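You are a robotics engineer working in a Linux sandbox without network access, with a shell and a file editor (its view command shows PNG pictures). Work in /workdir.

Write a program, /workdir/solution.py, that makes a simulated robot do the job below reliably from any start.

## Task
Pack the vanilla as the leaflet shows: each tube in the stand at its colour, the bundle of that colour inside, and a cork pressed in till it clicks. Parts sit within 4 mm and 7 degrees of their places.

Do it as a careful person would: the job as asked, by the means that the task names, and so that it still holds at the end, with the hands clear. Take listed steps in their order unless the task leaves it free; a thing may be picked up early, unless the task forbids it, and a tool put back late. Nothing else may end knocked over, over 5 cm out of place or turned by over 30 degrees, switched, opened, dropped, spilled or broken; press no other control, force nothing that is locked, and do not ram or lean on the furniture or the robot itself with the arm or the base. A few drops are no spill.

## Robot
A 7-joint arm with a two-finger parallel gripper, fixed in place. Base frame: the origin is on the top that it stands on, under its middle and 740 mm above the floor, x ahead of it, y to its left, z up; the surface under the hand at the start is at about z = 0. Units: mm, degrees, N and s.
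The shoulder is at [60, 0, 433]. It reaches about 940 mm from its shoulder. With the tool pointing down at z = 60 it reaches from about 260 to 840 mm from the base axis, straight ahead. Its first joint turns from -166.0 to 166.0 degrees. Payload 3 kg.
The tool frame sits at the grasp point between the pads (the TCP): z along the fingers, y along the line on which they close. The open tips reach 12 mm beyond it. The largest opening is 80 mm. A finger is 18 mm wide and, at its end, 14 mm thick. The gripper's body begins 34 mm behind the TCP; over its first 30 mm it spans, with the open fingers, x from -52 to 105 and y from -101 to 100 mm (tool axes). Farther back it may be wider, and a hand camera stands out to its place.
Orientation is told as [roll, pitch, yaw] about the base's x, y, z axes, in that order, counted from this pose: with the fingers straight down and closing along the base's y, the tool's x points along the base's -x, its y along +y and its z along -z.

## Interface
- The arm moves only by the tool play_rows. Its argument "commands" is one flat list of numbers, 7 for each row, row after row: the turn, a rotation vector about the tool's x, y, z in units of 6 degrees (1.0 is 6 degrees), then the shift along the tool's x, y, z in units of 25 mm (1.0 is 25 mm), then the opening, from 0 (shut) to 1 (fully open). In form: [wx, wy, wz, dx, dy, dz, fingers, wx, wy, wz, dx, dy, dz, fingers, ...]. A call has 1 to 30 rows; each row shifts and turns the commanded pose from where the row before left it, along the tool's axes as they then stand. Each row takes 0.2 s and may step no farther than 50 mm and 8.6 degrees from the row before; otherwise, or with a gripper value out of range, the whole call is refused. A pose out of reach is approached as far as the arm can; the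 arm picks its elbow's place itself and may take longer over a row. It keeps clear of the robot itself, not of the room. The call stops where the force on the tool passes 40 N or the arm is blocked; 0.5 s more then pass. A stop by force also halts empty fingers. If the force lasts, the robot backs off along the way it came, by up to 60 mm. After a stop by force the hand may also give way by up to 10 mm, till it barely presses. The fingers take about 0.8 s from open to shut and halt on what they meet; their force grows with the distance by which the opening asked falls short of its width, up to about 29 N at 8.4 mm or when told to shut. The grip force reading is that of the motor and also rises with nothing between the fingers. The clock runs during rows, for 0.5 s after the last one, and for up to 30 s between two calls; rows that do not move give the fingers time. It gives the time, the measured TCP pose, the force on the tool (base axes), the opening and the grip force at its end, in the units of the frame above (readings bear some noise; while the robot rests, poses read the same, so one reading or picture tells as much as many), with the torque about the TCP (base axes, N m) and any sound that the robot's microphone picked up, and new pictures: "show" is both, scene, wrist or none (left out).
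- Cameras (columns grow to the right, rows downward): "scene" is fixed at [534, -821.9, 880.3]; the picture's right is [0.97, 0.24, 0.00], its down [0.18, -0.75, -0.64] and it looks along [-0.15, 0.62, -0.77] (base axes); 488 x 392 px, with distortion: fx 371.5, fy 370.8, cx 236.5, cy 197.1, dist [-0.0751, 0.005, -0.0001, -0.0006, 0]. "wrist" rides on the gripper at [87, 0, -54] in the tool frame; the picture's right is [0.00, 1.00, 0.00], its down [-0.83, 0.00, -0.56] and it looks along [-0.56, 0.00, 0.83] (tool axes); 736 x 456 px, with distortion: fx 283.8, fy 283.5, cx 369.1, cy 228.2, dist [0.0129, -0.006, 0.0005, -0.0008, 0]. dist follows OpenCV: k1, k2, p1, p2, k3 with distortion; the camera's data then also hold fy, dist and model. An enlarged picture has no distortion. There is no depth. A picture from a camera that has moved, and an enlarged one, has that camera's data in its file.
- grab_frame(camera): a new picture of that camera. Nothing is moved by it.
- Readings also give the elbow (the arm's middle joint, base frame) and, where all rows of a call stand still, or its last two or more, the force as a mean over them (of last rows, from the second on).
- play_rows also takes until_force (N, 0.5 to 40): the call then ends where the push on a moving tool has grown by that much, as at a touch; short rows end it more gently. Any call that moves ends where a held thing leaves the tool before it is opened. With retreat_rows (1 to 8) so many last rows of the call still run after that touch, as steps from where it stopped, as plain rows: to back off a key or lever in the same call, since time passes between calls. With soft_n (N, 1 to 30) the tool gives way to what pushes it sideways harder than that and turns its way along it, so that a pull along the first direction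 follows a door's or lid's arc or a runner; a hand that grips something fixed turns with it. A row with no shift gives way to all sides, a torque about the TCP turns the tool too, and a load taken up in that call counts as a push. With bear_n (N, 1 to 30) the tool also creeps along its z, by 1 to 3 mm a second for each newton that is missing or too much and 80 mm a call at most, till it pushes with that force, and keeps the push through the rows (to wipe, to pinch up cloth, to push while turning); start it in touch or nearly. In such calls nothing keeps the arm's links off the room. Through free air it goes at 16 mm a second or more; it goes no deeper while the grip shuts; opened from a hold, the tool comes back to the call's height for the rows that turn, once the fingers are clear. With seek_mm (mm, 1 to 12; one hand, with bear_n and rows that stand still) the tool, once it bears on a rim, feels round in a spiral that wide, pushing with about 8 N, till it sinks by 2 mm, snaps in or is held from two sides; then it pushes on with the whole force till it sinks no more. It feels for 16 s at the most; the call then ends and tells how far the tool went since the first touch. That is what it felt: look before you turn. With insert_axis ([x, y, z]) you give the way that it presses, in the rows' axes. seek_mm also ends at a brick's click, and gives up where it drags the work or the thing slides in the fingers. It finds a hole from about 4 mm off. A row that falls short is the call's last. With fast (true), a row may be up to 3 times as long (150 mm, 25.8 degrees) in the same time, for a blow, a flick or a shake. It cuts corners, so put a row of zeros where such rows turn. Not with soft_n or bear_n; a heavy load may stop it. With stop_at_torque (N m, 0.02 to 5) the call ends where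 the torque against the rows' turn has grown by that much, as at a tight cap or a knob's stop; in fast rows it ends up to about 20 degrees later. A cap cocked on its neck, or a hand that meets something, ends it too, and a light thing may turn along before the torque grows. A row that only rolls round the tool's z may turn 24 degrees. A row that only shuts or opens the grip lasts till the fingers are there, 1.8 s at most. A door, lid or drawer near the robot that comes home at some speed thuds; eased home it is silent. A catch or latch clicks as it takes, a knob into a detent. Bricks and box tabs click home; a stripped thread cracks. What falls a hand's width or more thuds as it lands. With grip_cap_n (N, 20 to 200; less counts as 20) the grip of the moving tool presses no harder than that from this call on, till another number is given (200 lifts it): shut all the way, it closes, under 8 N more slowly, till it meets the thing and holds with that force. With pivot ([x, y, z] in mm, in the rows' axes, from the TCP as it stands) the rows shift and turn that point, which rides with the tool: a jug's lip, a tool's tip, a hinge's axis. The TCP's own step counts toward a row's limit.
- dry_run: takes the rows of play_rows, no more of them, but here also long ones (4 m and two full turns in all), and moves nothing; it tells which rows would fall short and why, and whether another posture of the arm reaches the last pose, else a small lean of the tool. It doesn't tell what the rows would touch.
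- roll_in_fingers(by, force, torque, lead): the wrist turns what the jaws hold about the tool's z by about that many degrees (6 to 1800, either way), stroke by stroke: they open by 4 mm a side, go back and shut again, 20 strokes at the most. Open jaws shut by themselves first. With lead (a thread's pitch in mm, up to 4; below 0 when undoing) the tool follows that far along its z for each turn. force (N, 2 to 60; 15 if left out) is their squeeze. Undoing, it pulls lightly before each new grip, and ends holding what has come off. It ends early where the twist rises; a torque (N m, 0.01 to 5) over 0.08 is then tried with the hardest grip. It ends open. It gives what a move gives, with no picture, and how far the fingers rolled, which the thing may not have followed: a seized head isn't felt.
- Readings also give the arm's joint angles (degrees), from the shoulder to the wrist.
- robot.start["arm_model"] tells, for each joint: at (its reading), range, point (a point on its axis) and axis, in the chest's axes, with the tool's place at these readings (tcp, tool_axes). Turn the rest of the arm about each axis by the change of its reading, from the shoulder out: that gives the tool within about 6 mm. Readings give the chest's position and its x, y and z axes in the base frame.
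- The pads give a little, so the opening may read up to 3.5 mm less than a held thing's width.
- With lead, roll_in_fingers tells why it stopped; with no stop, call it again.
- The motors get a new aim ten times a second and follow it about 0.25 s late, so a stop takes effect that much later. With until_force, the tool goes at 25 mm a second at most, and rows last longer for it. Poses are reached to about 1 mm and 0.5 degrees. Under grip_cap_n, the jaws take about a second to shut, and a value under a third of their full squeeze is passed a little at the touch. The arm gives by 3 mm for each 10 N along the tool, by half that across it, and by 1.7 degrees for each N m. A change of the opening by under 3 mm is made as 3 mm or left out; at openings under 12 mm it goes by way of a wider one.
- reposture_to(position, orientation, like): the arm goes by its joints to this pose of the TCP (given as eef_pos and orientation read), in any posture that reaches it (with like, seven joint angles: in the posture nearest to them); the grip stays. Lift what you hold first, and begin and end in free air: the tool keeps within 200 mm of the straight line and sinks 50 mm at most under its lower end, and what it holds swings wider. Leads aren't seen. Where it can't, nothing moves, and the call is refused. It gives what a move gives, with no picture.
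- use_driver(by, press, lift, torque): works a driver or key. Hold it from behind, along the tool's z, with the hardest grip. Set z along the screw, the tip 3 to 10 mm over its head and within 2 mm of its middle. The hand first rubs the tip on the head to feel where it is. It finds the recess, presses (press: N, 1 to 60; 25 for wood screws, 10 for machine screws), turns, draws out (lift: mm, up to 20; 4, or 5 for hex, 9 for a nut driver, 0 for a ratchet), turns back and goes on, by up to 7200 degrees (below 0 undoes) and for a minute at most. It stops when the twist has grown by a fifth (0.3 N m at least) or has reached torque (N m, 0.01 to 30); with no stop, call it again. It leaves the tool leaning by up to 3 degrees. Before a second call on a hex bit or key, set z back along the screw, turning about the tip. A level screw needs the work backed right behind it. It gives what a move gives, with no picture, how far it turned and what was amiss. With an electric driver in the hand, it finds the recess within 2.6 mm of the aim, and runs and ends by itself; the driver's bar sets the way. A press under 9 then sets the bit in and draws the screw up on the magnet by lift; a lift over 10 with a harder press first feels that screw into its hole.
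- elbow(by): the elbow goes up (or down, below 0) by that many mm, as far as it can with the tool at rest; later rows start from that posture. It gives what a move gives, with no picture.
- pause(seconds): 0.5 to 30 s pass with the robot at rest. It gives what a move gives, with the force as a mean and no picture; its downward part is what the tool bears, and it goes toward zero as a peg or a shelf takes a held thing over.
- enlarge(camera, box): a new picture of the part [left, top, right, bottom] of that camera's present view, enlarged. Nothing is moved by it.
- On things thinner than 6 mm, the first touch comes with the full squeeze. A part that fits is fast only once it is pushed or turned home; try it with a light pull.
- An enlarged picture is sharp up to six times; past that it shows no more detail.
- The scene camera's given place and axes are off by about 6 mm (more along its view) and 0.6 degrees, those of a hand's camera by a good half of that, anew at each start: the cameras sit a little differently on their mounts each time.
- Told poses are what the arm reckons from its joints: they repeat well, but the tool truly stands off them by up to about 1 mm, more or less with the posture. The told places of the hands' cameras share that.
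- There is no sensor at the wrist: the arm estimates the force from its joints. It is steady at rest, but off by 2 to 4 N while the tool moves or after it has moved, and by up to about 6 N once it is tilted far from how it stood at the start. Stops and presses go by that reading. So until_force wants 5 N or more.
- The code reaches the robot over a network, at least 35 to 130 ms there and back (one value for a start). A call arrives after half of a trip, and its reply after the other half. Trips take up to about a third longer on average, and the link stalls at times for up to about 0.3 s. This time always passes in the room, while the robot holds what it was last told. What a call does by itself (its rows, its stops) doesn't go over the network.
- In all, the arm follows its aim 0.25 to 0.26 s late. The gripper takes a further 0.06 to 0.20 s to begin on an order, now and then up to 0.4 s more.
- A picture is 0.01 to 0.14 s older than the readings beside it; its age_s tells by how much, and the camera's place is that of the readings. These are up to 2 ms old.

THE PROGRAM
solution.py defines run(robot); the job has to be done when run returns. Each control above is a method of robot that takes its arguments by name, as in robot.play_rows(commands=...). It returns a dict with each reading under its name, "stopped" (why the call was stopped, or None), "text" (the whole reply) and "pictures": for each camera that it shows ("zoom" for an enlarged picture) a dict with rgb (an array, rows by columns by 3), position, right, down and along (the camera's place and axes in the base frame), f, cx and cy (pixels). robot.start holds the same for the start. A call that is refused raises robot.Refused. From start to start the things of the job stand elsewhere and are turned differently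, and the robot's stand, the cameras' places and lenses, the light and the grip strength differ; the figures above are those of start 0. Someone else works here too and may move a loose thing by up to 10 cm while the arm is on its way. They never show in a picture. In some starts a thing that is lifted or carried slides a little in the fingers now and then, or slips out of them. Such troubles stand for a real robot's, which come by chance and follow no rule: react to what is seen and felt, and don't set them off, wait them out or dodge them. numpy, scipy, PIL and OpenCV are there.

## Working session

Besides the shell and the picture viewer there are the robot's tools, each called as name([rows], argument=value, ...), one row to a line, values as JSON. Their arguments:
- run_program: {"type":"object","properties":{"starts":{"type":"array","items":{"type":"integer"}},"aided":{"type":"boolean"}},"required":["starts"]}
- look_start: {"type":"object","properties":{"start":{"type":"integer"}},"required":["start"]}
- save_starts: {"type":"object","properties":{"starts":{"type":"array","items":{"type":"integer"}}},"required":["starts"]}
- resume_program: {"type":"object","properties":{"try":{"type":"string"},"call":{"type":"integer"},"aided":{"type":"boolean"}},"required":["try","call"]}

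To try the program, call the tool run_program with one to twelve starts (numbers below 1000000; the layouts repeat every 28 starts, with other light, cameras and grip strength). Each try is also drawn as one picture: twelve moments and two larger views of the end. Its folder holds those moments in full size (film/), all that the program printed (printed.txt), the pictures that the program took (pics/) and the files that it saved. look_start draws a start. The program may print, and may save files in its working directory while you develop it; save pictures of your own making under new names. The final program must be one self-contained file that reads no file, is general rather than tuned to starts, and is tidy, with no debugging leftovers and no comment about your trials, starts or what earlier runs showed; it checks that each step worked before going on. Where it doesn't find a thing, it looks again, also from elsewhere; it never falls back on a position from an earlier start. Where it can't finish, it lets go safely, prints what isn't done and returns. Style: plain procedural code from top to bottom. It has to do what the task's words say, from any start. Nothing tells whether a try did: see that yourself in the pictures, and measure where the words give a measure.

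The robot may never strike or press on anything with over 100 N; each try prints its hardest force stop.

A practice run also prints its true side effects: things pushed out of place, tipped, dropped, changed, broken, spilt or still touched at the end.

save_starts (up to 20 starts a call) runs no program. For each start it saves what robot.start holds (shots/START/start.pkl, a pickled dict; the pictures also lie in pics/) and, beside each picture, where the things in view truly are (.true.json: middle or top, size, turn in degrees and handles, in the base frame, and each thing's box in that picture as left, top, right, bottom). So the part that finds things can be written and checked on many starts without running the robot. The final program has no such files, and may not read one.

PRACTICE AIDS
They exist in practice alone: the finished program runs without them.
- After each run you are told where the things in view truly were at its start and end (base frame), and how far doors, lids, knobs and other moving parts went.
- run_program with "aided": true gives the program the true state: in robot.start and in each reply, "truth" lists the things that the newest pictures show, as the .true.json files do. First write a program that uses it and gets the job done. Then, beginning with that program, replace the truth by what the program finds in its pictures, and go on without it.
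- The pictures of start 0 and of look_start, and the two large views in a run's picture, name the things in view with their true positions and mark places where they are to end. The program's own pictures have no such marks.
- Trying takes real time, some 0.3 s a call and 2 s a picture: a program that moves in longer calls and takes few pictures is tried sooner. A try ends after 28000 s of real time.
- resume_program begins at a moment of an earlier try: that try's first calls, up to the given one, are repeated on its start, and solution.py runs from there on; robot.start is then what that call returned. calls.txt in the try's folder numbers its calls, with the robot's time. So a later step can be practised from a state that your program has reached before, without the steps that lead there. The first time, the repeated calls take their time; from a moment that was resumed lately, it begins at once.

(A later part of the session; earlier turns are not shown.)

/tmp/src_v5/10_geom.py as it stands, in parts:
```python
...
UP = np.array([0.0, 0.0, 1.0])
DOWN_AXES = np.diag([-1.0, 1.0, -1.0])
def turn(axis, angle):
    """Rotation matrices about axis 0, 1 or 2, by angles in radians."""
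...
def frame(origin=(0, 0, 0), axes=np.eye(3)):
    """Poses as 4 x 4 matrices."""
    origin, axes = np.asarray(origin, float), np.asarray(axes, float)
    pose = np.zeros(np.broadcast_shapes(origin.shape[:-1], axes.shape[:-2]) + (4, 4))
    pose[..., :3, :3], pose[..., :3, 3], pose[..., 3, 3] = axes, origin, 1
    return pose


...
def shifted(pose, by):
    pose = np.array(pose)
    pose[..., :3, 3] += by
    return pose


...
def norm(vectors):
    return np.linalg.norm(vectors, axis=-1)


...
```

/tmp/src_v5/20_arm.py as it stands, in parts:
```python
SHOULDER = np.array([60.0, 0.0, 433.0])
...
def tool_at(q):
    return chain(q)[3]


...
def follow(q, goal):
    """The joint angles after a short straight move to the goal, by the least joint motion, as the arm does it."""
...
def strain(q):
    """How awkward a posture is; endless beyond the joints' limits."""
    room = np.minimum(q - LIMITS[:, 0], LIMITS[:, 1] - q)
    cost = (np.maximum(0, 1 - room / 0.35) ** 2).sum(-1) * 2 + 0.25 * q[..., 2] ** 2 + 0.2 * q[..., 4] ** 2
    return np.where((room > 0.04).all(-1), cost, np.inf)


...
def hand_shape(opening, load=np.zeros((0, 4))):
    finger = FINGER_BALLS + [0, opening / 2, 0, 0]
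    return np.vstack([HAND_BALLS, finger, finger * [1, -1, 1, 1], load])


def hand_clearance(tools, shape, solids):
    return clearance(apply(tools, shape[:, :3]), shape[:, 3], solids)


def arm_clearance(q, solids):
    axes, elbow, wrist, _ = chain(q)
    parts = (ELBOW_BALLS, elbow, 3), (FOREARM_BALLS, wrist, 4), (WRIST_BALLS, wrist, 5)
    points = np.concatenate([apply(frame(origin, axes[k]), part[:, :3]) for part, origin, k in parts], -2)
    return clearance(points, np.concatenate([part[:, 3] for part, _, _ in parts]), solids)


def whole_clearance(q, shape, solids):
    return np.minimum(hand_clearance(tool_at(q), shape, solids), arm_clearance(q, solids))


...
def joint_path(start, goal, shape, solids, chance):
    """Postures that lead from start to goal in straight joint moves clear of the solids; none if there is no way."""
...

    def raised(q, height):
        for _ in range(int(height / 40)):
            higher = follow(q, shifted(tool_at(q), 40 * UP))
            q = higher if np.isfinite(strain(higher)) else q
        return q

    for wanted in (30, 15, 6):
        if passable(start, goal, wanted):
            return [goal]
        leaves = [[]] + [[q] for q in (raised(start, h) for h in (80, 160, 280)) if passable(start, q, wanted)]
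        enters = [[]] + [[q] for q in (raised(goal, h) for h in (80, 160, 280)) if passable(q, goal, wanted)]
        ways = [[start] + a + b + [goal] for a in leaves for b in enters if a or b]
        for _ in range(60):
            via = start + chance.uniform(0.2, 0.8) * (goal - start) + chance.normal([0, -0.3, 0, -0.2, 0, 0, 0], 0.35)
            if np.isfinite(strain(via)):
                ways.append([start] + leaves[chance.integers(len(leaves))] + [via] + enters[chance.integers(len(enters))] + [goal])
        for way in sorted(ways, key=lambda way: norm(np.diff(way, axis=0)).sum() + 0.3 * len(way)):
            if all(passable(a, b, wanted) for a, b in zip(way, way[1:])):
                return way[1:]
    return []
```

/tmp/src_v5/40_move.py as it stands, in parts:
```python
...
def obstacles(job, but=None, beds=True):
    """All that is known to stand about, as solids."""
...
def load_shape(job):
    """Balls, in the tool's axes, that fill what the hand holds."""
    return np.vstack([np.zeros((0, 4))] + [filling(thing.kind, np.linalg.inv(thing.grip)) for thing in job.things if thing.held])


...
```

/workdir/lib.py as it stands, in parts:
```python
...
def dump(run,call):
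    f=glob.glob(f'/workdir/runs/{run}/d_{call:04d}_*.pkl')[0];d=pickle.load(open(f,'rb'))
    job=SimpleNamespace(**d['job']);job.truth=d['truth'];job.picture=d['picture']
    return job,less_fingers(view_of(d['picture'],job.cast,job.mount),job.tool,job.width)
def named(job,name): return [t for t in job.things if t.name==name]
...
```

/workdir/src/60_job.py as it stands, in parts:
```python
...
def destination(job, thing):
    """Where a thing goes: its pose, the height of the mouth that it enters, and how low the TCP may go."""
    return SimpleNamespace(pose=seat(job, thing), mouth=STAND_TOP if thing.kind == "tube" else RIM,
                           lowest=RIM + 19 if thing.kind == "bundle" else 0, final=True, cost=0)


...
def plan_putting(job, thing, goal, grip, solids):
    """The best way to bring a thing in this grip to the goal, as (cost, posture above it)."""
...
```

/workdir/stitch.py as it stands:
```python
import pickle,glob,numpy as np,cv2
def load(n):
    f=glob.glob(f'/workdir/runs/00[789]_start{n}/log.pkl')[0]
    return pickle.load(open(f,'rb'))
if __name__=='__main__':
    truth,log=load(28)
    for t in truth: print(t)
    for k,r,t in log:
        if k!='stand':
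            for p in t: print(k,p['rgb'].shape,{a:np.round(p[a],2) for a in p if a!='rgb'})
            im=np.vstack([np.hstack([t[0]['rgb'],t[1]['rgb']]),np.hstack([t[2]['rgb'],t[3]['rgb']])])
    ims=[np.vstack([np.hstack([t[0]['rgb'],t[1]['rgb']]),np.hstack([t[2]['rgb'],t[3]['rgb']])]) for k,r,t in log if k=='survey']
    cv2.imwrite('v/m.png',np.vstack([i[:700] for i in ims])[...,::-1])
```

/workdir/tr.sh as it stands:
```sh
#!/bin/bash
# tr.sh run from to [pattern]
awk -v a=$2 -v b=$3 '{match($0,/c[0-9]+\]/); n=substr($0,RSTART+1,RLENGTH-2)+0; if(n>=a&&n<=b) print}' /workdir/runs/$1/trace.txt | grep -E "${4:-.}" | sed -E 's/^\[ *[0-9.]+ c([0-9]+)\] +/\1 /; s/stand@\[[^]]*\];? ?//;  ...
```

run_program(starts=[60,61,62,63,64,65,66], aided=true)

```text
start 60: the program ran to its end; ended at 711 s after 454 calls; force stops 0; side effects: none; picture: runs/021_start60/film.png
truly, at the start (base frame, mm): vanilla stand middle [348.0, 178.0, 17.0], turned 159.0 degrees; red label tube middle [146.0, 281.0, 75.0], turned -137.0 degrees; red tied vanilla bundle middle [616.0, 340.0, 22.0], turned 0.0 degrees; yellow label tube middle [64.0, 448.0, 75.0], turned 20.0 degrees; yellow tied vanilla bundle middle [512.0, 340.0, 22.0], turned 0.0 degrees; green label tube middle [242.0, 305.0, 75.0], turned 106.0 degrees; green tied vanilla bundle middle [668.0, 340.0, 22.0], turned 0.0 degrees; blue label tube middle [0.0, 439.0, 75.0], turned -81.0 degrees; blue tied vanilla bundle middle [564.0, 340.0, 22.0], turned 0.0 degrees; cork stopper middle [415.0, 385.0, 13.0], turned 148.0 degrees; cork stopper middle [756.0, 262.0, 13.0], turned -128.0 degrees; cork stopper middle [647.0, 233.0, 13.0], turned -162.0 degrees; cork stopper middle [577.0, 518.0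, 13.0], turned -114.0 degrees; drying rest middle [590.0, 340.0, 7.0], turned 0.0 degrees
truly, at the end (base frame, mm): vanilla stand middle [348.0, 178.0, 17.0], turned 159.0 degrees; red label tube middle [440.0, 143.0, 83.0], turned 19.0 degrees; red tied vanilla bundle middle [442.0, 143.0, 77.0], turned 87.0 degrees; yellow label tube middle [379.0, 167.0, 83.0], turned -64.0 degrees; yellow tied vanilla bundle middle [381.0, 166.0, 77.0], turned 114.0 degrees; green label tube middle [317.0, 190.0, 83.0], turned 58.0 degrees; green tied vanilla bundle middle [319.0, 192.0, 77.0], turned 151.0 degrees; blue label tube middle [256.0, 213.0, 83.0], turned 15.0 degrees; blue tied vanilla bundle middle [257.0, 212.0, 77.0], turned 87.0 degrees; cork stopper middle [379.0, 167.0, 159.0], turned 125.0 degrees; cork stopper middle [440.0, 143.0, 159.0], turned -141.0 degrees; cork stopper middle [317.0, 190.0, 159.0], turned -149.0 degrees; cork stopper middle [256.0, 213.0, 159.0], turned -19.0 degrees; drying rest middle [590.0, 340.0, 7.0], turned 0.0 degrees; vanilla leaflet middle [285.0, 583.0, 133.0], turned 0.0 degrees
drop red bundle [587.0, 276.0, 172.0]
Setback: the red bundle slipped out of the fingers.
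drop green bundle [669.0, 374.0, 91.0]
Setback: the green bundle slipped out of the fingers.
All four tubes are in the stand, filled and corked.
clock 711.3 calls 452 pictures 65 MB 440

start 61: the program ran to its end; ended at 764 s after 453 calls; force stops 0; side effects: none; picture: runs/021_start61/film.png
truly, at the start (base frame, mm): vanilla stand middle [393.0, -69.0, 17.0], turned 127.0 degrees; red label tube middle [343.0, 140.0, 75.0], turned -164.0 degrees; red tied vanilla bundle middle [616.0, -271.0, 22.0], turned -36.0 degrees; yellow label tube middle [272.0, 213.0, 75.0], turned 153.0 degrees; yellow tied vanilla bundle middle [533.0, -209.0, 22.0], turned -36.0 degrees; green label tube middle [239.0, 51.0, 15.0], turned 102.0 degrees; green tied vanilla bundle middle [658.0, -301.0, 22.0], turned -36.0 degrees; blue label tube middle [313.0, 296.0, 75.0], turned 151.0 degrees; blue tied vanilla bundle middle [574.0, -240.0, 22.0], turned -36.0 degrees; cork stopper middle [680.0, -107.0, 13.0], turned 130.0 degrees; cork stopper middle [265.0, -189.0, 13.0], turned -163.0 degrees; cork stopper middle [655.0, -438.0, 13.0], turned -125.0 degrees; cork stopper middle [386.0, -303.0, 13.0], turned -68.0 degrees; drying rest middle [595.0, -255.0, 7.0], turned -36.0 degrees; vanilla leaflet middle [568.0, 162.0, 133.0], turned -44.0 degrees
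truly, at the end (base frame, mm): vanilla stand middle [393.0, -70.0, 17.0], turned 127.0 degrees; red label tube middle [454.0, -148.0, 83.0], turned 136.0 degrees; red tied vanilla bundle middle [454.0, -147.0, 77.0], turned 54.0 degrees; yellow label tube middle [413.0, -96.0, 83.0], turned 116.0 degrees; yellow tied vanilla bundle middle [413.0, -94.0, 77.0], turned -150.0 degrees; green label tube middle [373.0, -43.0, 83.0], turned 151.0 degrees; green tied vanilla bundle middle [371.0, -45.0, 77.0], turned 49.0 degrees; blue label tube middle [333.0, 9.0, 83.0], turned -125.0 degrees; blue tied vanilla bundle middle [333.0, 8.0, 77.0], turned -113.0 degrees; cork stopper middle [333.0, 9.0, 159.0], turned -156.0 degrees; cork stopper middle [454.0, -148.0, 159.0], turned -161.0 degrees; cork stopper middle [373.0, -43.0, 159.0], turned -91.0 degrees; cork stopper middle [413.0, -96.0, 159.0], turned -41.0 degrees; vanilla leaflet middle [568.0, 162.0, 133.0], turned -44.0 degrees; drying rest middle [595.0, -255.0, 7.0], turned -36.0 degrees
Setback: the green tube can't be brought there as it is held.
Setback: the green tube can't be brought there as it is held.
All four tubes are in the stand, filled and corked.
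clock 764.0 calls 453 pictures 62 MB 439

start 62: the program ran to its end; ended at 708 s after 443 calls; force stops 0; side effects: none; picture: runs/021_start62/film.png
truly, at the start (base frame, mm): vanilla stand middle [386.0, 286.0, 17.0], turned -72.0 degrees; red label tube middle [259.0, 403.0, 75.0], turned -93.0 degrees; red tied vanilla bundle middle [647.0, 366.0, 22.0], turned -3.0 degrees; yellow label tube middle [154.0, 394.0, 75.0], turned -72.0 degrees; yellow tied vanilla bundle middle [543.0, 371.0, 22.0], turned -3.0 degrees; green label tube middle [212.0, 236.0, 75.0], turned 114.0 degrees; green tied vanilla bundle middle [699.0, 363.0, 22.0], turned -3.0 degrees; blue label tube middle [135.0, 530.0, 75.0], turned -122.0 degrees; blue tied vanilla bundle middle [595.0, 368.0, 22.0], turned -3.0 degrees; cork stopper middle [611.0, 211.0, 13.0], turned 101.0 degrees; cork stopper middle [596.0, 29.0, 13.0], turned -172.0 degrees; cork stopper middle [669.0, 105.0, 13.0], turned 130.0 degrees; cork stopper middle [754.0, 122.0, 13.0], turned 176.0 degrees; drying rest middle [621.0, 367.0, 7.0], turned -3.0 degrees; vanilla leaflet middle [406.0, 581.0, 133.0], turned 4.0 degrees
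truly, at the end (base frame, mm): vanilla stand middle [386.0, 286.0, 17.0], turned -72.0 degrees; red label tube middle [355.0, 381.0, 83.0], turned -105.0 degrees; red tied vanilla bundle middle [353.0, 380.0, 77.0], turned -78.0 degrees; yellow label tube middle [376.0, 318.0, 83.0], turned -167.0 degrees; yellow tied vanilla bundle middle [377.0, 318.0, 77.0], turned -90.0 degrees; green label tube middle [397.0, 255.0, 83.0], turned -113.0 degrees; green tied vanilla bundle middle [394.0, 254.0, 77.0], turned -90.0 degrees; blue label tube middle [418.0, 193.0, 83.0], turned 143.0 degrees; blue tied vanilla bundle middle [415.0, 192.0, 77.0], turned -90.0 degrees; cork stopper middle [376.0, 318.0, 159.0], turned 125.0 degrees; cork stopper middle [397.0, 255.0, 159.0], turned -136.0 degrees; cork stopper middle [418.0, 193.0, 159.0], turned 155.0 degrees; cork stopper middle [355.0, 381.0, 159.0], turned -149.0 degrees; vanilla leaflet middle [406.0, 581.0, 133.0], turned 4.0 degrees; drying rest middle [621.0, 367.0, 7.0], turned -3.0 degrees
drop red bundle [644.0, 331.0, 90.0]
Setback: the red bundle slipped out of the fingers.
All four tubes are in the stand, filled and corked.
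clock 708.0 calls 442 pictures 63 MB 439

start 63: the program ran to its end; ended at 870 s after 548 calls; force stops 0; side effects: none; picture: runs/021_start63/film.png
truly, at the start (base frame, mm): vanilla stand middle [391.0, 249.0, 17.0], turned 109.0 degrees; red label tube middle [241.0, 348.0, 75.0], turned -84.0 degrees; red tied vanilla bundle middle [675.0, 444.0, 22.0], turned 30.0 degrees; yellow label tube middle [-3.0, 329.0, 75.0], turned -124.0 degrees; yellow tied vanilla bundle middle [585.0, 392.0, 22.0], turned 30.0 degrees; green label tube middle [88.0, 279.0, 75.0], turned 87.0 degrees; green tied vanilla bundle middle [720.0, 470.0, 22.0], turned 30.0 degrees; blue label tube middle [31.0, 499.0, 75.0], turned 0.0 degrees; blue tied vanilla bundle middle [630.0, 418.0, 22.0], turned 30.0 degrees; cork stopper middle [230.0, 231.0, 13.0], turned 38.0 degrees; cork stopper middle [529.0, 77.0, 13.0], turned -106.0 degrees; cork stopper middle [773.0, 238.0, 13.0], turned 65.0 degrees; cork stopper middle [608.0, 149.0, 13.0], turned 117.0 degrees; vanilla leaflet middle [288.0, 533.0, 133.0], turned 0.0 degrees; drying rest middle [653.0, 431.0, 7.0], turned 30.0 degrees
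truly, at the end (base frame, mm): vanilla stand middle [391.0, 249.0, 17.0], turned 109.0 degrees; red label tube middle [425.0, 156.0, 83.0], turned -132.0 degrees; red tied vanilla bundle middle [422.0, 157.0, 77.0], turned 67.0 degrees; yellow label tube middle [403.0, 218.0, 83.0], turned 56.0 degrees; yellow tied vanilla bundle middle [402.0, 217.0, 77.0], turned -78.0 degrees; green label tube middle [381.0, 280.0, 83.0], turned 147.0 degrees; green tied vanilla bundle middle [380.0, 280.0, 77.0], turned 129.0 degrees; blue label tube middle [359.0, 342.0, 83.0], turned -1.0 degrees; blue tied vanilla bundle middle [356.0, 342.0, 77.0], turned -81.0 degrees; cork stopper middle [425.0, 156.0, 159.0], turned 87.0 degrees; cork stopper middle [381.0, 280.0, 159.0], turned -110.0 degrees; cork stopper middle [403.0, 218.0, 159.0], turned 76.0 degrees; cork stopper middle [359.0, 342.0, 159.0], turned 166.0 degrees; drying rest middle [653.0, 431.0, 7.0], turned 30.0 degrees; vanilla leaflet middle [288.0, 533.0, 133.0], turned 0.0 degrees
drop cork [230.0, 230.0, 84.0]
Setback: the cork slipped out of the fingers.
drop cork [380.0, 280.0, 213.0]
Setback: the cork slipped out of the fingers.
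Setback: the cork is nowhere to be seen.
All four tubes are in the stand, filled and corked.
clock 869.5 calls 546 pictures 83 MB 440

start 64: the program ran to its end; ended at 694 s after 431 calls; force stops 0; side effects: none; picture: runs/021_start64/film.png
truly, at the start (base frame, mm): vanilla stand middle [318.0, -263.0, 17.0], turned -68.0 degrees; red label tube middle [374.0, -82.0, 75.0], turned 104.0 degrees; red tied vanilla bundle middle [306.0, -600.0, 22.0], turned -81.0 degrees; yellow label tube middle [378.0, -5.0, 75.0], turned -17.0 degrees; yellow tied vanilla bundle middle [290.0, -497.0, 22.0], turned -81.0 degrees; green label tube middle [316.0, -84.0, 75.0], turned 154.0 degrees; green tied vanilla bundle middle [314.0, -651.0, 22.0], turned -81.0 degrees; blue label tube middle [260.0, 94.0, 75.0], turned 176.0 degrees; blue tied vanilla bundle middle [298.0, -549.0, 22.0], turned -81.0 degrees; cork stopper middle [169.0, -207.0, 13.0], turned 147.0 degrees; cork stopper middle [-18.0, -499.0, 13.0], turned -138.0 degrees; cork stopper middle [444.0, -359.0, 13.0], turned -96.0 degrees; cork stopper middle [162.0, -665.0, 13.0], turned 141.0 degrees; drying rest middle [302.0, -574.0, 7.0], turned -81.0 degrees; vanilla leaflet middle [583.0, -291.0, 133.0], turned -92.0 degrees
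truly, at the end (base frame, mm): vanilla stand middle [318.0, -263.0, 17.0], turned -68.0 degrees; red label tube middle [281.0, -171.0, 83.0], turned 81.0 degrees; red tied vanilla bundle middle [282.0, -174.0, 77.0], turned -126.0 degrees; yellow label tube middle [306.0, -233.0, 83.0], turned -53.0 degrees; yellow tied vanilla bundle middle [306.0, -231.0, 77.0], turned 174.0 degrees; green label tube middle [330.0, -294.0, 83.0], turned -1.0 degrees; green tied vanilla bundle middle [329.0, -292.0, 77.0], turned -170.0 degrees; blue label tube middle [355.0, -356.0, 83.0], turned -143.0 degrees; blue tied vanilla bundle middle [355.0, -355.0, 77.0], turned 174.0 degrees; cork stopper middle [281.0, -171.0, 159.0], turned -166.0 degrees; cork stopper middle [330.0, -294.0, 159.0], turned -78.0 degrees; cork stopper middle [306.0, -233.0, 159.0], turned -96.0 degrees; cork stopper middle [355.0, -356.0, 159.0], turned 176.0 degrees; drying rest middle [302.0, -574.0, 7.0], turned -81.0 degrees; vanilla leaflet middle [583.0, -291.0, 133.0], turned -92.0 degrees
All four tubes are in the stand, filled and corked.
clock 693.4 calls 430 pictures 63 MB 440

start 65: the program ran to its end; ended at 1002 s after 629 calls; force stops 0; side effects: none; picture: runs/021_start65/film.png
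truly, at the start (base frame, mm): vanilla stand middle [235.0, -304.0, 17.0], turned -93.0 degrees; red label tube middle [362.0, -21.0, 75.0], turned -9.0 degrees; red tied vanilla bundle middle [279.0, -656.0, 22.0], turned -111.0 degrees; yellow label tube middle [235.0, 103.0, 75.0], turned -147.0 degrees; yellow tied vanilla bundle middle [316.0, -559.0, 22.0], turned -111.0 degrees; green label tube middle [303.0, -46.0, 75.0], turned -154.0 degrees; green tied vanilla bundle middle [260.0, -704.0, 22.0], turned -111.0 degrees; blue label tube middle [453.0, 6.0, 75.0], turned 51.0 degrees; blue tied vanilla bundle middle [297.0, -607.0, 22.0], turned -111.0 degrees; cork stopper middle [320.0, -159.0, 13.0], turned -16.0 degrees; cork stopper middle [43.0, -299.0, 13.0], turned -136.0 degrees; cork stopper middle [146.0, -488.0, 13.0], turned 124.0 degrees; cork stopper middle [364.0, -324.0, 13.0], turned -138.0 degrees; vanilla leaflet middle [513.0, -277.0, 133.0], turned -91.0 degrees; drying rest middle [288.0, -632.0, 7.0], turned -111.0 degrees
truly, at the end (base frame, mm): vanilla stand middle [235.0, -304.0, 17.0], turned -93.0 degrees; red label tube middle [240.0, -205.0, 83.0], turned -33.0 degrees; red tied vanilla bundle middle [240.0, -205.0, 77.0], turned -150.0 degrees; yellow label tube middle [237.0, -271.0, 83.0], turned -159.0 degrees; yellow tied vanilla bundle middle [236.0, -271.0, 77.0], turned 42.0 degrees; green label tube middle [234.0, -337.0, 83.0], turned -71.0 degrees; green tied vanilla bundle middle [233.0, -338.0, 77.0], turned 174.0 degrees; blue label tube middle [231.0, -404.0, 83.0], turned 15.0 degrees; blue tied vanilla bundle middle [231.0, -404.0, 77.0], turned 162.0 degrees; cork stopper middle [240.0, -205.0,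 159.0], turned 157.0 degrees; cork stopper middle [231.0, -404.0, 159.0], turned -100.0 degrees; cork stopper middle [234.0, -337.0, 159.0], turned 136.0 degrees; cork stopper middle [237.0, -271.0, 159.0], turned -125.0 degrees; drying rest middle [288.0, -632.0, 7.0], turned -111.0 degrees; vanilla leaflet middle [513.0, -277.0, 133.0], turned -91.0 degrees
drop cork [321.0, -158.0, 125.0]
Setback: the cork slipped out of the fingers.
Setback: the cork had to be freed first.
Setback: the cork isn't where it was.
Setback: the cork isn't where it was.
All four tubes are in the stand, filled and corked.
clock 1001.8 calls 627 pictures 93 MB 440

start 66: the program ran to its end; ended at 935 s after 572 calls; force stops 0; side effects: none; picture: runs/021_start66/film.png
truly, at the start (base frame, mm): vanilla stand middle [352.0, -81.0, 17.0], turned -89.0 degrees; red label tube middle [403.0, 153.0, 75.0], turned -60.0 degrees; red tied vanilla bundle middle [623.0, -208.0, 22.0], turned -60.0 degrees; yellow label tube middle [272.0, 314.0, 75.0], turned 42.0 degrees; yellow tied vanilla bundle middle [571.0, -118.0, 22.0], turned -60.0 degrees; green label tube middle [279.0, 104.0, 75.0], turned -72.0 degrees; green tied vanilla bundle middle [649.0, -253.0, 22.0], turned -60.0 degrees; blue label tube middle [310.0, 207.0, 75.0], turned 19.0 degrees; blue tied vanilla bundle middle [597.0, -163.0, 22.0], turned -60.0 degrees; cork stopper middle [438.0, 99.0, 13.0], turned 43.0 degrees; cork stopper middle [463.0, 32.0, 13.0], turned 53.0 degrees; cork stopper middle [697.0, -460.0, 13.0], turned -50.0 degrees; cork stopper middle [499.0, -295.0, 13.0], turned -61.0 degrees; drying rest middle [610.0, -186.0, 7.0], turned -60.0 degrees
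truly, at the end (base frame, mm): vanilla stand middle [352.0, -81.0, 17.0], turned -89.0 degrees; red label tube middle [351.0, 18.0, 83.0], turned -119.0 degrees; red tied vanilla bundle middle [350.0, 17.0, 77.0], turned -103.0 degrees; yellow label tube middle [351.0, -48.0, 83.0], turned -127.0 degrees; yellow tied vanilla bundle middle [352.0, -49.0, 77.0], turned 66.0 degrees; green label tube middle [352.0, -114.0, 83.0], turned 95.0 degrees; green tied vanilla bundle middle [353.0, -114.0, 77.0], turned -138.0 degrees; blue label tube middle [353.0, -179.0, 83.0], turned -78.0 degrees; blue tied vanilla bundle middle [353.0, -179.0, 77.0], turned 54.0 degrees; cork stopper middle [351.0, -48.0, 159.0], turned -6.0 degrees; cork stopper middle [353.0, -179.0, 159.0], turned 52.0 degrees; cork stopper middle [352.0, -114.0, 159.0], turned 105.0 degrees; cork stopper middle [351.0, 18.0, 159.0], turned -79.0 degrees; drying rest middle [610.0, -186.0, 7.0], turned -60.0 degrees
drop red tube [404.0, 153.0, 188.0]
Setback: the red tube slipped out of the fingers.
drop cork [353.0, -180.0, 213.0]
Setback: the cork slipped out of the fingers.
Setback: the cork is nowhere to be seen.
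All four tubes are in the stand, filled and corked.
clock 935.0 calls 570 pictures 87 MB 439
```

```bash
cd /workdir; a=$(grep -n "pack green tube" runs/021_start61/trace.txt | head -1 | sed -E 's/.* c([0-9]+)\].*/\1/'); W=230 ./tr.sh 021_start61 $a $((a+62)) 'plan_move|measure|RAISED|!|notice|pack|put|set_aside|travel'
```

```text
99 notice  blue bundle@[576,-238,22] e[1.7,2,0]; blue tube@[314,297,75]; cork@[390,-301,14] e[3.6,2.1,0.5]; cork@[268,-188,14] e[3.4,1.4,0.5]; green tube@[240,53,15]t90; yellow bundle@[534,-208,22]
99 pack green tube
101 travel  True qerr 25.8 tool [290,90,164] w 41.7
102 notice  cork@[267,-186,14] e[2.1,3.3,0.5]; green tube@[240,53,15]t90
102 plan_move green tube cost 12.6 final True to [373,-43,8] up 1.0 grip [-3,0,92] lean [0,-75,0] open 42 q [36,26,-3,165,63,7,-44]
107 travel  True qerr 2.8 tool [270,60,72] w 41.7
108 notice  green tube@[240,51,15]t90
112 put green tube
112 travel  False qerr 156.0 tool [256,55,78] w 29.1
112 hover green tube RAISED RuntimeError("the green tube can't be brought there as it is held")
112 put green tube RAISED RuntimeError("the green tube can't be brought there as it is held")
114 put green tube
114 travel  False qerr 209.7 tool [256,56,128] w 29.1
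114 hover green tube RAISED RuntimeError("the green tube can't be brought there as it is held")
114 put green tube RAISED RuntimeError("the green tube can't be brought there as it is held")
116 put green tube
123 travel  True qerr 0.3 tool [371,-45,156] w 29.1
124 measure_load green tube True green tube@[374,-43,139] grip [-3.1,-0,92.2] rot [0,-74.9,-0] axis [0,-0.003,1]
126 !play_rows stopped: stopped in row 6: the force on the tool changed by as much as was asked heard: None F [-0.6,-0.1,-0.4] pos [371.4,-44.6,124.9] w 29.1
127 measure_load green tube True green tube@[374,-43,108] grip [-3.2,0.1,92.4] rot [0.1,-74.9,-0.1] axis [-0.004,0.002,1]
128 !play_rows stopped: stopped in row 5: it sank and bears again,or is held from two sides heard: None F [-3.4,-0.6,0.7] pos [372.6,-44.8,101.9] w 29.1
129 !play_rows stopped: stopped in row 3: the force on the tool changed by as much as was asked heard: None F [-3.1,-0.4,2] pos [372.4,-45,101.9] w 29.1
130 measure_load green tube True green tube@[375,-43,85] grip [-3.2,-0,92.4] rot [0.1,-74.9,-0.1] axis [-0.003,-0.011,1]
137 travel  True qerr 1.0 tool [488,-49,256] w 41.1
138 notice  blue tube@[314,297,75]; cork@[390,-301,14] e[4.3,2.3,0.5]; yellow bundle@[534,-208,22] e[1.5,1.4,0]
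138 pack blue tube
142 travel  True qerr 2.2 tool [346,329,217] w 41.1
143 notice  blue tube@[314,297,75]; mug@[227,522,48] e[1.2,-15.2,0.5]
143 plan_move blue tube cost 3.0 final True to [333,9,8] up 1.0 grip [0,0,128] lean [0,0,0] open 54 q [45,7,4,157,-2,16,-177]
146 travel  True qerr 1.1 tool [314,297,183] w 54.3
147 notice  blue tube@[314,297,75]; mug@[228,524,48] e[1.7,-13.4,0.5]
151 put blue tube
157 travel  True qerr 3.1 tool [333,9,192] w 29.1
158 measure_load blue tube True blue tube@[334,9,139] grip [-0.2,-0.3,127.8] rot [-0.2,0.5,0] axis [-0.008,0.002,1]
160 !play_rows stopped: stopped in row 18: the force on the tool changed by as much as was asked heard: None F [0.5,-1.1,1.4] pos [332.9,9.6,135.5] w 29.1
161 measure_load blue tube True blue tube@[333,9,83] grip [-0.3,-0.3,127.8] rot [-0.2,0.6,0] axis [0,0.007,1]
```

```bash
cd /workdir; a=$(grep -n "TEST DROP" runs/021_start65/trace.txt | head -1 | sed -E 's/.* c([0-9]+)\].*/\1/'); W=200 ./tr.sh 021_start65 $a $((a+215)) 'plan_move|measure|^.{0,40}take.*RAISED|!|notice|pack|put |drag|clear_way' | sed -E 's/(red|yellow|green|blue) (tube|bundle)@[^;]*;? ?//g' | head -70
```

```text
312 !TEST DROP cork [320.6,-158.3,124.8]
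312 put cork RAISED RuntimeError('the cork slipped out of the fingers')
320 notice  cork@[364,-325,14]; cork@[44,-299,14]; cork@[146,-488,14]
327 notice  cork@[364,-325,14]; cork@[44,-299,14]
334 notice  cork@[44,-299,14]
337 notice  cork@[364,-325,14]; cork@[44,-300,14]; cork@[146,-488,14]; cork@[313,-176,16]t65 e[-2.1,-3.1,-0.3]
342 notice  cork@[146,-488,14]
347 notice  cork@[364,-325,14]
352 notice  cork@[364,-325,14]; cork@[308,-188,17]t90 e[-7.2,-15.5,1]
352 plan_move cork None
352 clear_way cork
352 plan_move cork None
352 drag cork
360 !play_rows stopped: stopped in row 7: the force on the tool changed by as much as was asked heard: None F [0.4,0.2,0.5] pos [306.4,-187.4,50.8] w 0.0
362 take cork RAISED RuntimeError('the cork had to be freed first')
370 notice  cork@[364,-324,14]
375 notice  cork@[364,-324,14]; cork@[146,-488,14]; cork@[45,-298,14] e[2.3,0.9,0.5]
379 notice  cork@[362,-324,14]
382 notice  cork@[362,-324,14]; cork@[44,-299,14]; cork@[328,-182,14] e[0.7,-7.2,-1.5]
387 notice  cork@[364,-324,14]
391 notice  cork@[364,-324,14]; cork@[44,-299,14]
396 notice  cork@[364,-324,14]; cork@[147,-487,14]; cork@[328,-175,16]t65
396 plan_move cork cost 12.8 final False to [-38,-507,21] up -0.2 grip [2,0,10] lean [0,115,0] open 56 q [2,36,-6,154,-110,49,13]
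406 notice  cork@[326,-173,16]t65
408 !play_rows stopped: stopped in row 10: the force on the tool changed by as much as was asked heard: None F [-1.4,-0.8,-1.3] pos [325.4,-166.4,18.7] w 56.2
410 put cork
417 measure_load cork True cork@[-38,-523,59]t99 grip [6.3,0.1,6.8] rot [-0,113.7,-0] axis [-0.009,-0.988,-0.151]
420 measure_load cork True cork@[-38,-519,18]t100 grip [6.4,0.2,6.8] rot [-0,113.7,-0] axis [-0.002,-0.984,-0.177]
425 notice 
432 notice  cork@[146,-489,14]; cork@[44,-301,14] e[1.3,-1.5,0.5]
436 notice  cork@[145,-490,14] e[-0.5,-2,0.5]; cork@[44,-301,14] e[1.3,-1.5,0.5]; cork@[-44,-509,16]t65 e[-5.9,-0.9,-0.3]
436 plan_move cork cost 5.8 final True to [240,-205,146] up 1.0 grip [0,0,25] lean [0,-30,0] open 56 q [-67,49,-23,111,-16,45,-42]
442 notice  cork@[-38,-515,16]t65 e[-0.1,-7.1,-0.3]
442 plan_move cork cost 5.7 final True to [240,-205,146] up 1.0 grip [0,0,25] lean [0,45,0] open 56 q [-112,40,7,141,-4,-20,-14]
448 notice  cork@[-38,-512,14] e[0.4,-4.5,-2.5]
448 plan_move cork cost 4.3 final True to [240,-205,146] up 1.0 grip [0,0,25] lean [0,15,0] open 56 q [-110,41,7,117,6,36,27]
453 notice 
453 take cork RAISED RuntimeError("the cork isn't where it was")
459 notice  cork@[-38,-512,14] e[0.4,-4.5,-2.5]; cork@[145,-490,14] e[-0.5,-2,0.5]
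459 plan_move cork cost 4.5 final True to [240,-205,146] up 1.0 grip [0,0,25] lean [0,-15,0] open 56 q [-132,41,24,128,-2,15,-94]
463 notice  cork@[-34,-521,17]t90 e[4.2,-13.4,1]
463 plan_move cork cost 7.8 final True to [240,-205,146] up 1.0 grip [0,0,25] lean [0,-45,0] open 56 q [-119,40,10,130,135,33,4]
470 notice  cork@[146,-489,14]
470 take cork RAISED RuntimeError("the cork isn't where it was")
477 notice  cork@[146,-489,14]; cork@[-34,-521,17]t90 e[4.2,-13.4,1]
477 plan_move cork cost 9.7 final True to [240,-205,146] up 1.0 grip [2,0,22] lean [0,65,0] open 56 q [-135,46,26,139,-1,-19,-48]
482 notice  cork@[-38,-506,16]t65; cork@[146,-488,14]
482 plan_move cork cost 5.5 final True to [240,-205,146] up 1.0 grip [0,0,25] lean [0,-30,0] open 56 q [-96,55,-3,88,-3,71,-7]
488 notice  cork@[-38,-508,16]t65
492 put cork
498 measure_load cork True cork@[239,-203,199] e[-1.1,2,-2.4] grip [-3.1,0,27.5] rot [0,-32.8,-0] axis [-0.024,0.044,0.999]
500 !play_rows stopped: stopped in row 12: the force on the tool changed by as much as was asked heard: None F [-0.2,2.4,-0.2] pos [241.2,-208,173.2] w 33.3
501 measure_load cork True cork@[240,-205,159] e[-1.2,1.7,-1.7] grip [-3.1,0.1,27.4] rot [0,-32.7,-0] axis [-0.001,0.002,1]
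510 !play_rows stopped: stopped in row 9: the force on the tool changed by as much as was asked heard: None F [0.6,1.1,1.3] pos [240.6,-204.8,186.3] w 0.0
514 !play_rows stopped: None heard: snap F [-0.9,1.9,18.5] pos [240.9,-204.9,184.8] w 0.0
520 notice  cork@[44,-301,14] e[1.3,-1.5,0.5]; cork@[362,-325,14]
520 pack cork
523 notice  cork@[364,-325,14]
523 plan_move cork cost 3.7 final True to [237,-271,146] up 1.0 grip [0,0,25] lean [0,0,0] open 56 q [-33,32,-8,141,31,8,-94]
```

```bash
cd /workdir; export OMP_NUM_THREADS=1 OPENBLAS_NUM_THREADS=1; cat > /tmp/p.py <<'E'
import sys; sys.path.insert(0,'/workdir')
from lib import *
job,v=dump('021_start61',108)
t=named(job,'green tube')[0]
grip=frame([-3,0,92],turn(1,np.radians(-75))@DOWN_AXES)
q=job.q;tool=tool_at(q)@frame(55*UP)
for s in np.linspace(0,1,6): q=follow(q,shifted(job.tool,s*(tool[:3,3]-job.tool[:3,3])))
for s in np.linspace(0,1,6): q=follow(q,shifted(tool,s*60*UP))
job.q=q;job.tool=tool_at(q);t.held=True;t.grip=grip;t.pose=job.tool@np.linalg.inv(grip);job.width=29
S=obstacles(job);shape=hand_shape(29,load_shape(job))
print(np.degrees(q).round(),strain(q))
for h in range(0,300,20):
    print(h,np.degrees(q).round(),round(float(strain(q)),1),hand_clearance(tool_at(q),shape,S).round(1),arm_clearance(q,S).round(1),int(np.argmin([whole_clearance(q,shape,[s]) for s in S])))
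    q=follow(q,shifted(tool_at(q),20*UP))
for k in range(6):
    cost,entry=plan_putting(job,t,destination(job,t),grip,S)
    t0=time.time();w=joint_path(job.q,entry,shape,S,np.random.default_rng(k));print(round(cost,1),np.degrees(entry).round(),len(w),round(time.time()-t0,1),whole_clearance(entry,shape,S).round(1))
E
timeout 300 python3 /tmp/p.py
```

```text
[ 34.  24.  -1. 167.  64.   6. -44.] 1.124590103262435
0 [ 34.  24.  -1. 167.  64.   6. -44.] 1.1 11.3 40.0 1
20 [ 42.  18.  -9. 171.  55.  10. -35.] 1.6 11.3 28.8 1
40 [ 51.  11. -21. 174.  41.  13. -25.] inf 15.4 17.4 1
60 [ 62.   3. -41. 178.  16.  15.  -7.] inf 28.8 7.1 6
80 [ 54.  -7. -45. 179. -15.  21.  12.] inf 30.0 -1.0 6
100 [ 48. -15. -43. 180. -25.  29.  18.] inf 32.6 -16.3 6
120 [ 44. -23. -41. 180. -28.  37.  20.] inf 36.7 -18.4 6
140 [ 42. -30. -39. 180. -28.  44.  21.] inf 20.8 -25.6 6
160 [ 41. -37. -37. 179. -28.  51.  21.] inf 9.9 -28.7 6
180 [ 40. -42. -35. 179. -27.  57.  21.] inf 8.0 -21.2 6
200 [ 40. -47. -33. 178. -25.  63.  22.] inf 8.0 -8.4 6
220 [ 40. -51. -32. 176. -24.  68.  22.] inf 8.0 -2.6 6
240 [ 40. -54. -30. 175. -22.  73.  22.] inf 7.5 8.4 6
260 [ 41. -57. -29. 173. -20.  77.  22.] inf 2.5 22.3 6
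280 [ 41. -58. -27. 171. -19.  81.  22.] 1.4 2.5 37.5 6
2.9 [-124.   65.   59.  163.   76.   18. -188.] 4 1.1 22.6
2.9 [-124.   65.   59.  163.   76.   18. -188.] 3 1.7 22.6
2.9 [-124.   65.   59.  163.   76.   18. -188.] 4 1.8 22.6
2.9 [-124.   65.   59.  163.   76.   18. -188.] 0 1.9 22.6
2.9 [-124.   65.   59.  163.   76.   18. -188.] 4 1.8 22.6
2.9 [-124.   65.   59.  163.   76.   18. -188.] 4 1.3 22.6
```

```bash
cd /workdir; export OMP_NUM_THREADS=1 OPENBLAS_NUM_THREADS=1; python3 - <<'E'
s=open('/tmp/p.py').read()
s=s[:s.index('print(np.degrees(q).round(),strain')]+'''
cost,entry=plan_putting(job,t,destination(job,t),grip,S)
for lift in (0,1):
    R=[]
    for k in range(14):
        t0=time.time();w=joint_path(job.q,entry,shape,S,np.random.default_rng(k));dt=time.time()-t0
        qs=np.vstack([np.linspace(a,b,60) for a,b in zip([job.q]+w,w)]) if w else None
        R.append((len(w),round(dt,1),int(np.percentile(whole_clearance(qs,shape,S),15)) if w else None))
    print(R)
    job.q=follow(job.q,shifted(tool_at(job.q),25*UP))
'''
open('/tmp/p2.py','w').write(s)
E
timeout 250 python3 /tmp/p2.py; python3 - <<'E'
def sub(f,a,b):
    s=open(f).read(); assert s.count(a)==1,(f,a,s.count(a)); open(f,'w').write(s.replace(a,b))
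f='/workdir/src/20_arm.py'
sub(f,'''    def raised(q, height):
        for _ in range(int(height / 40)):
            higher = follow(q, shifted(tool_at(q), 40 * UP))
            q = higher if np.isfinite(strain(higher)) else q
        return q

''','''    def raised(q, steps, outward):
        away = (tool_at(q)[:3, 3] - SHOULDER) * [1, 1, 0]
        for _ in range(steps):
            higher = follow(q, shifted(tool_at(q), 40 * UP + outward * away / norm(away)))
            q = higher if np.isfinite(strain(higher)) else q
        return q

    lifts = (2, 0), (4, 0), (7, 0), (5, 25)
''')
sub(f,'''(raised(start, h) for h in (80, 160, 280))''','''(raised(start, *lift) for lift in lifts)''')
sub(f,'''(raised(goal, h) for h in (80, 160, 280))''','''(raised(goal, *lift) for lift in lifts)''')
sub(f,'''        for _ in range(60):
            via = start + chance.uniform(0.2, 0.8) * (goal - start) + chance.normal([0, -0.3, 0, -0.2, 0, 0, 0], 0.35)''','''        for spread in np.linspace(0.25, 0.6, 100):
            via = start + chance.uniform(0.2, 0.8) * (goal - start) + chance.normal([0, -0.3, 0, -0.3, 0, 0, 0], spread)''')
E
timeout 250 python3 /tmp/p2.py
```

```text
[(4, 1.1, 11), (3, 1.8, 21), (4, 1.8, 11), (0, 2.7, None), (4, 2.7, 11), (4, 1.9, 11), (4, 2.7, 11), (4, 2.6, 11), (4, 1.8, 11), (4, 1.9, 11), (0, 1.9, None), (4, 1.8, 11), (4, 1.2, 11), (4, 1.9, 11)]
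[(4, 1.2, 11), (3, 1.8, 21), (3, 1.6, 20), (3, 1.8, 11), (0, 1.8, None), (4, 2.0, 11), (4, 1.9, 11), (3, 1.9, 20), (4, 1.9, 11), (3, 1.9, 21), (3, 1.9, 21), (3, 1.9, 21), (4, 1.8, 11), (4, 2.2, 11)]
[(4, 2.2, 22), (4, 1.8, 11), (4, 3.4, 11), (4, 2.8, 21), (4, 3.1, 11), (0, 3.8, None), (4, 2.0, 11), (0, 4.2, None), (4, 2.3, 22), (4, 3.2, 11), (4, 1.8, 11), (3, 2.0, 22), (3, 1.6, 21), (4, 4.1, 11)]
[(3, 2.0, 21), (4, 3.2, 11), (4, 1.8, 11), (4, 3.2, 11), (4, 3.3, 11), (4, 2.0, 11), (4, 1.9, 11), (4, 3.1, 11), (4, 2.3, 11), (4, 3.1, 11), (4, 3.6, 11), (4, 3.1, 11), (4, 1.7, 11), (4, 2.4, 11)]
```

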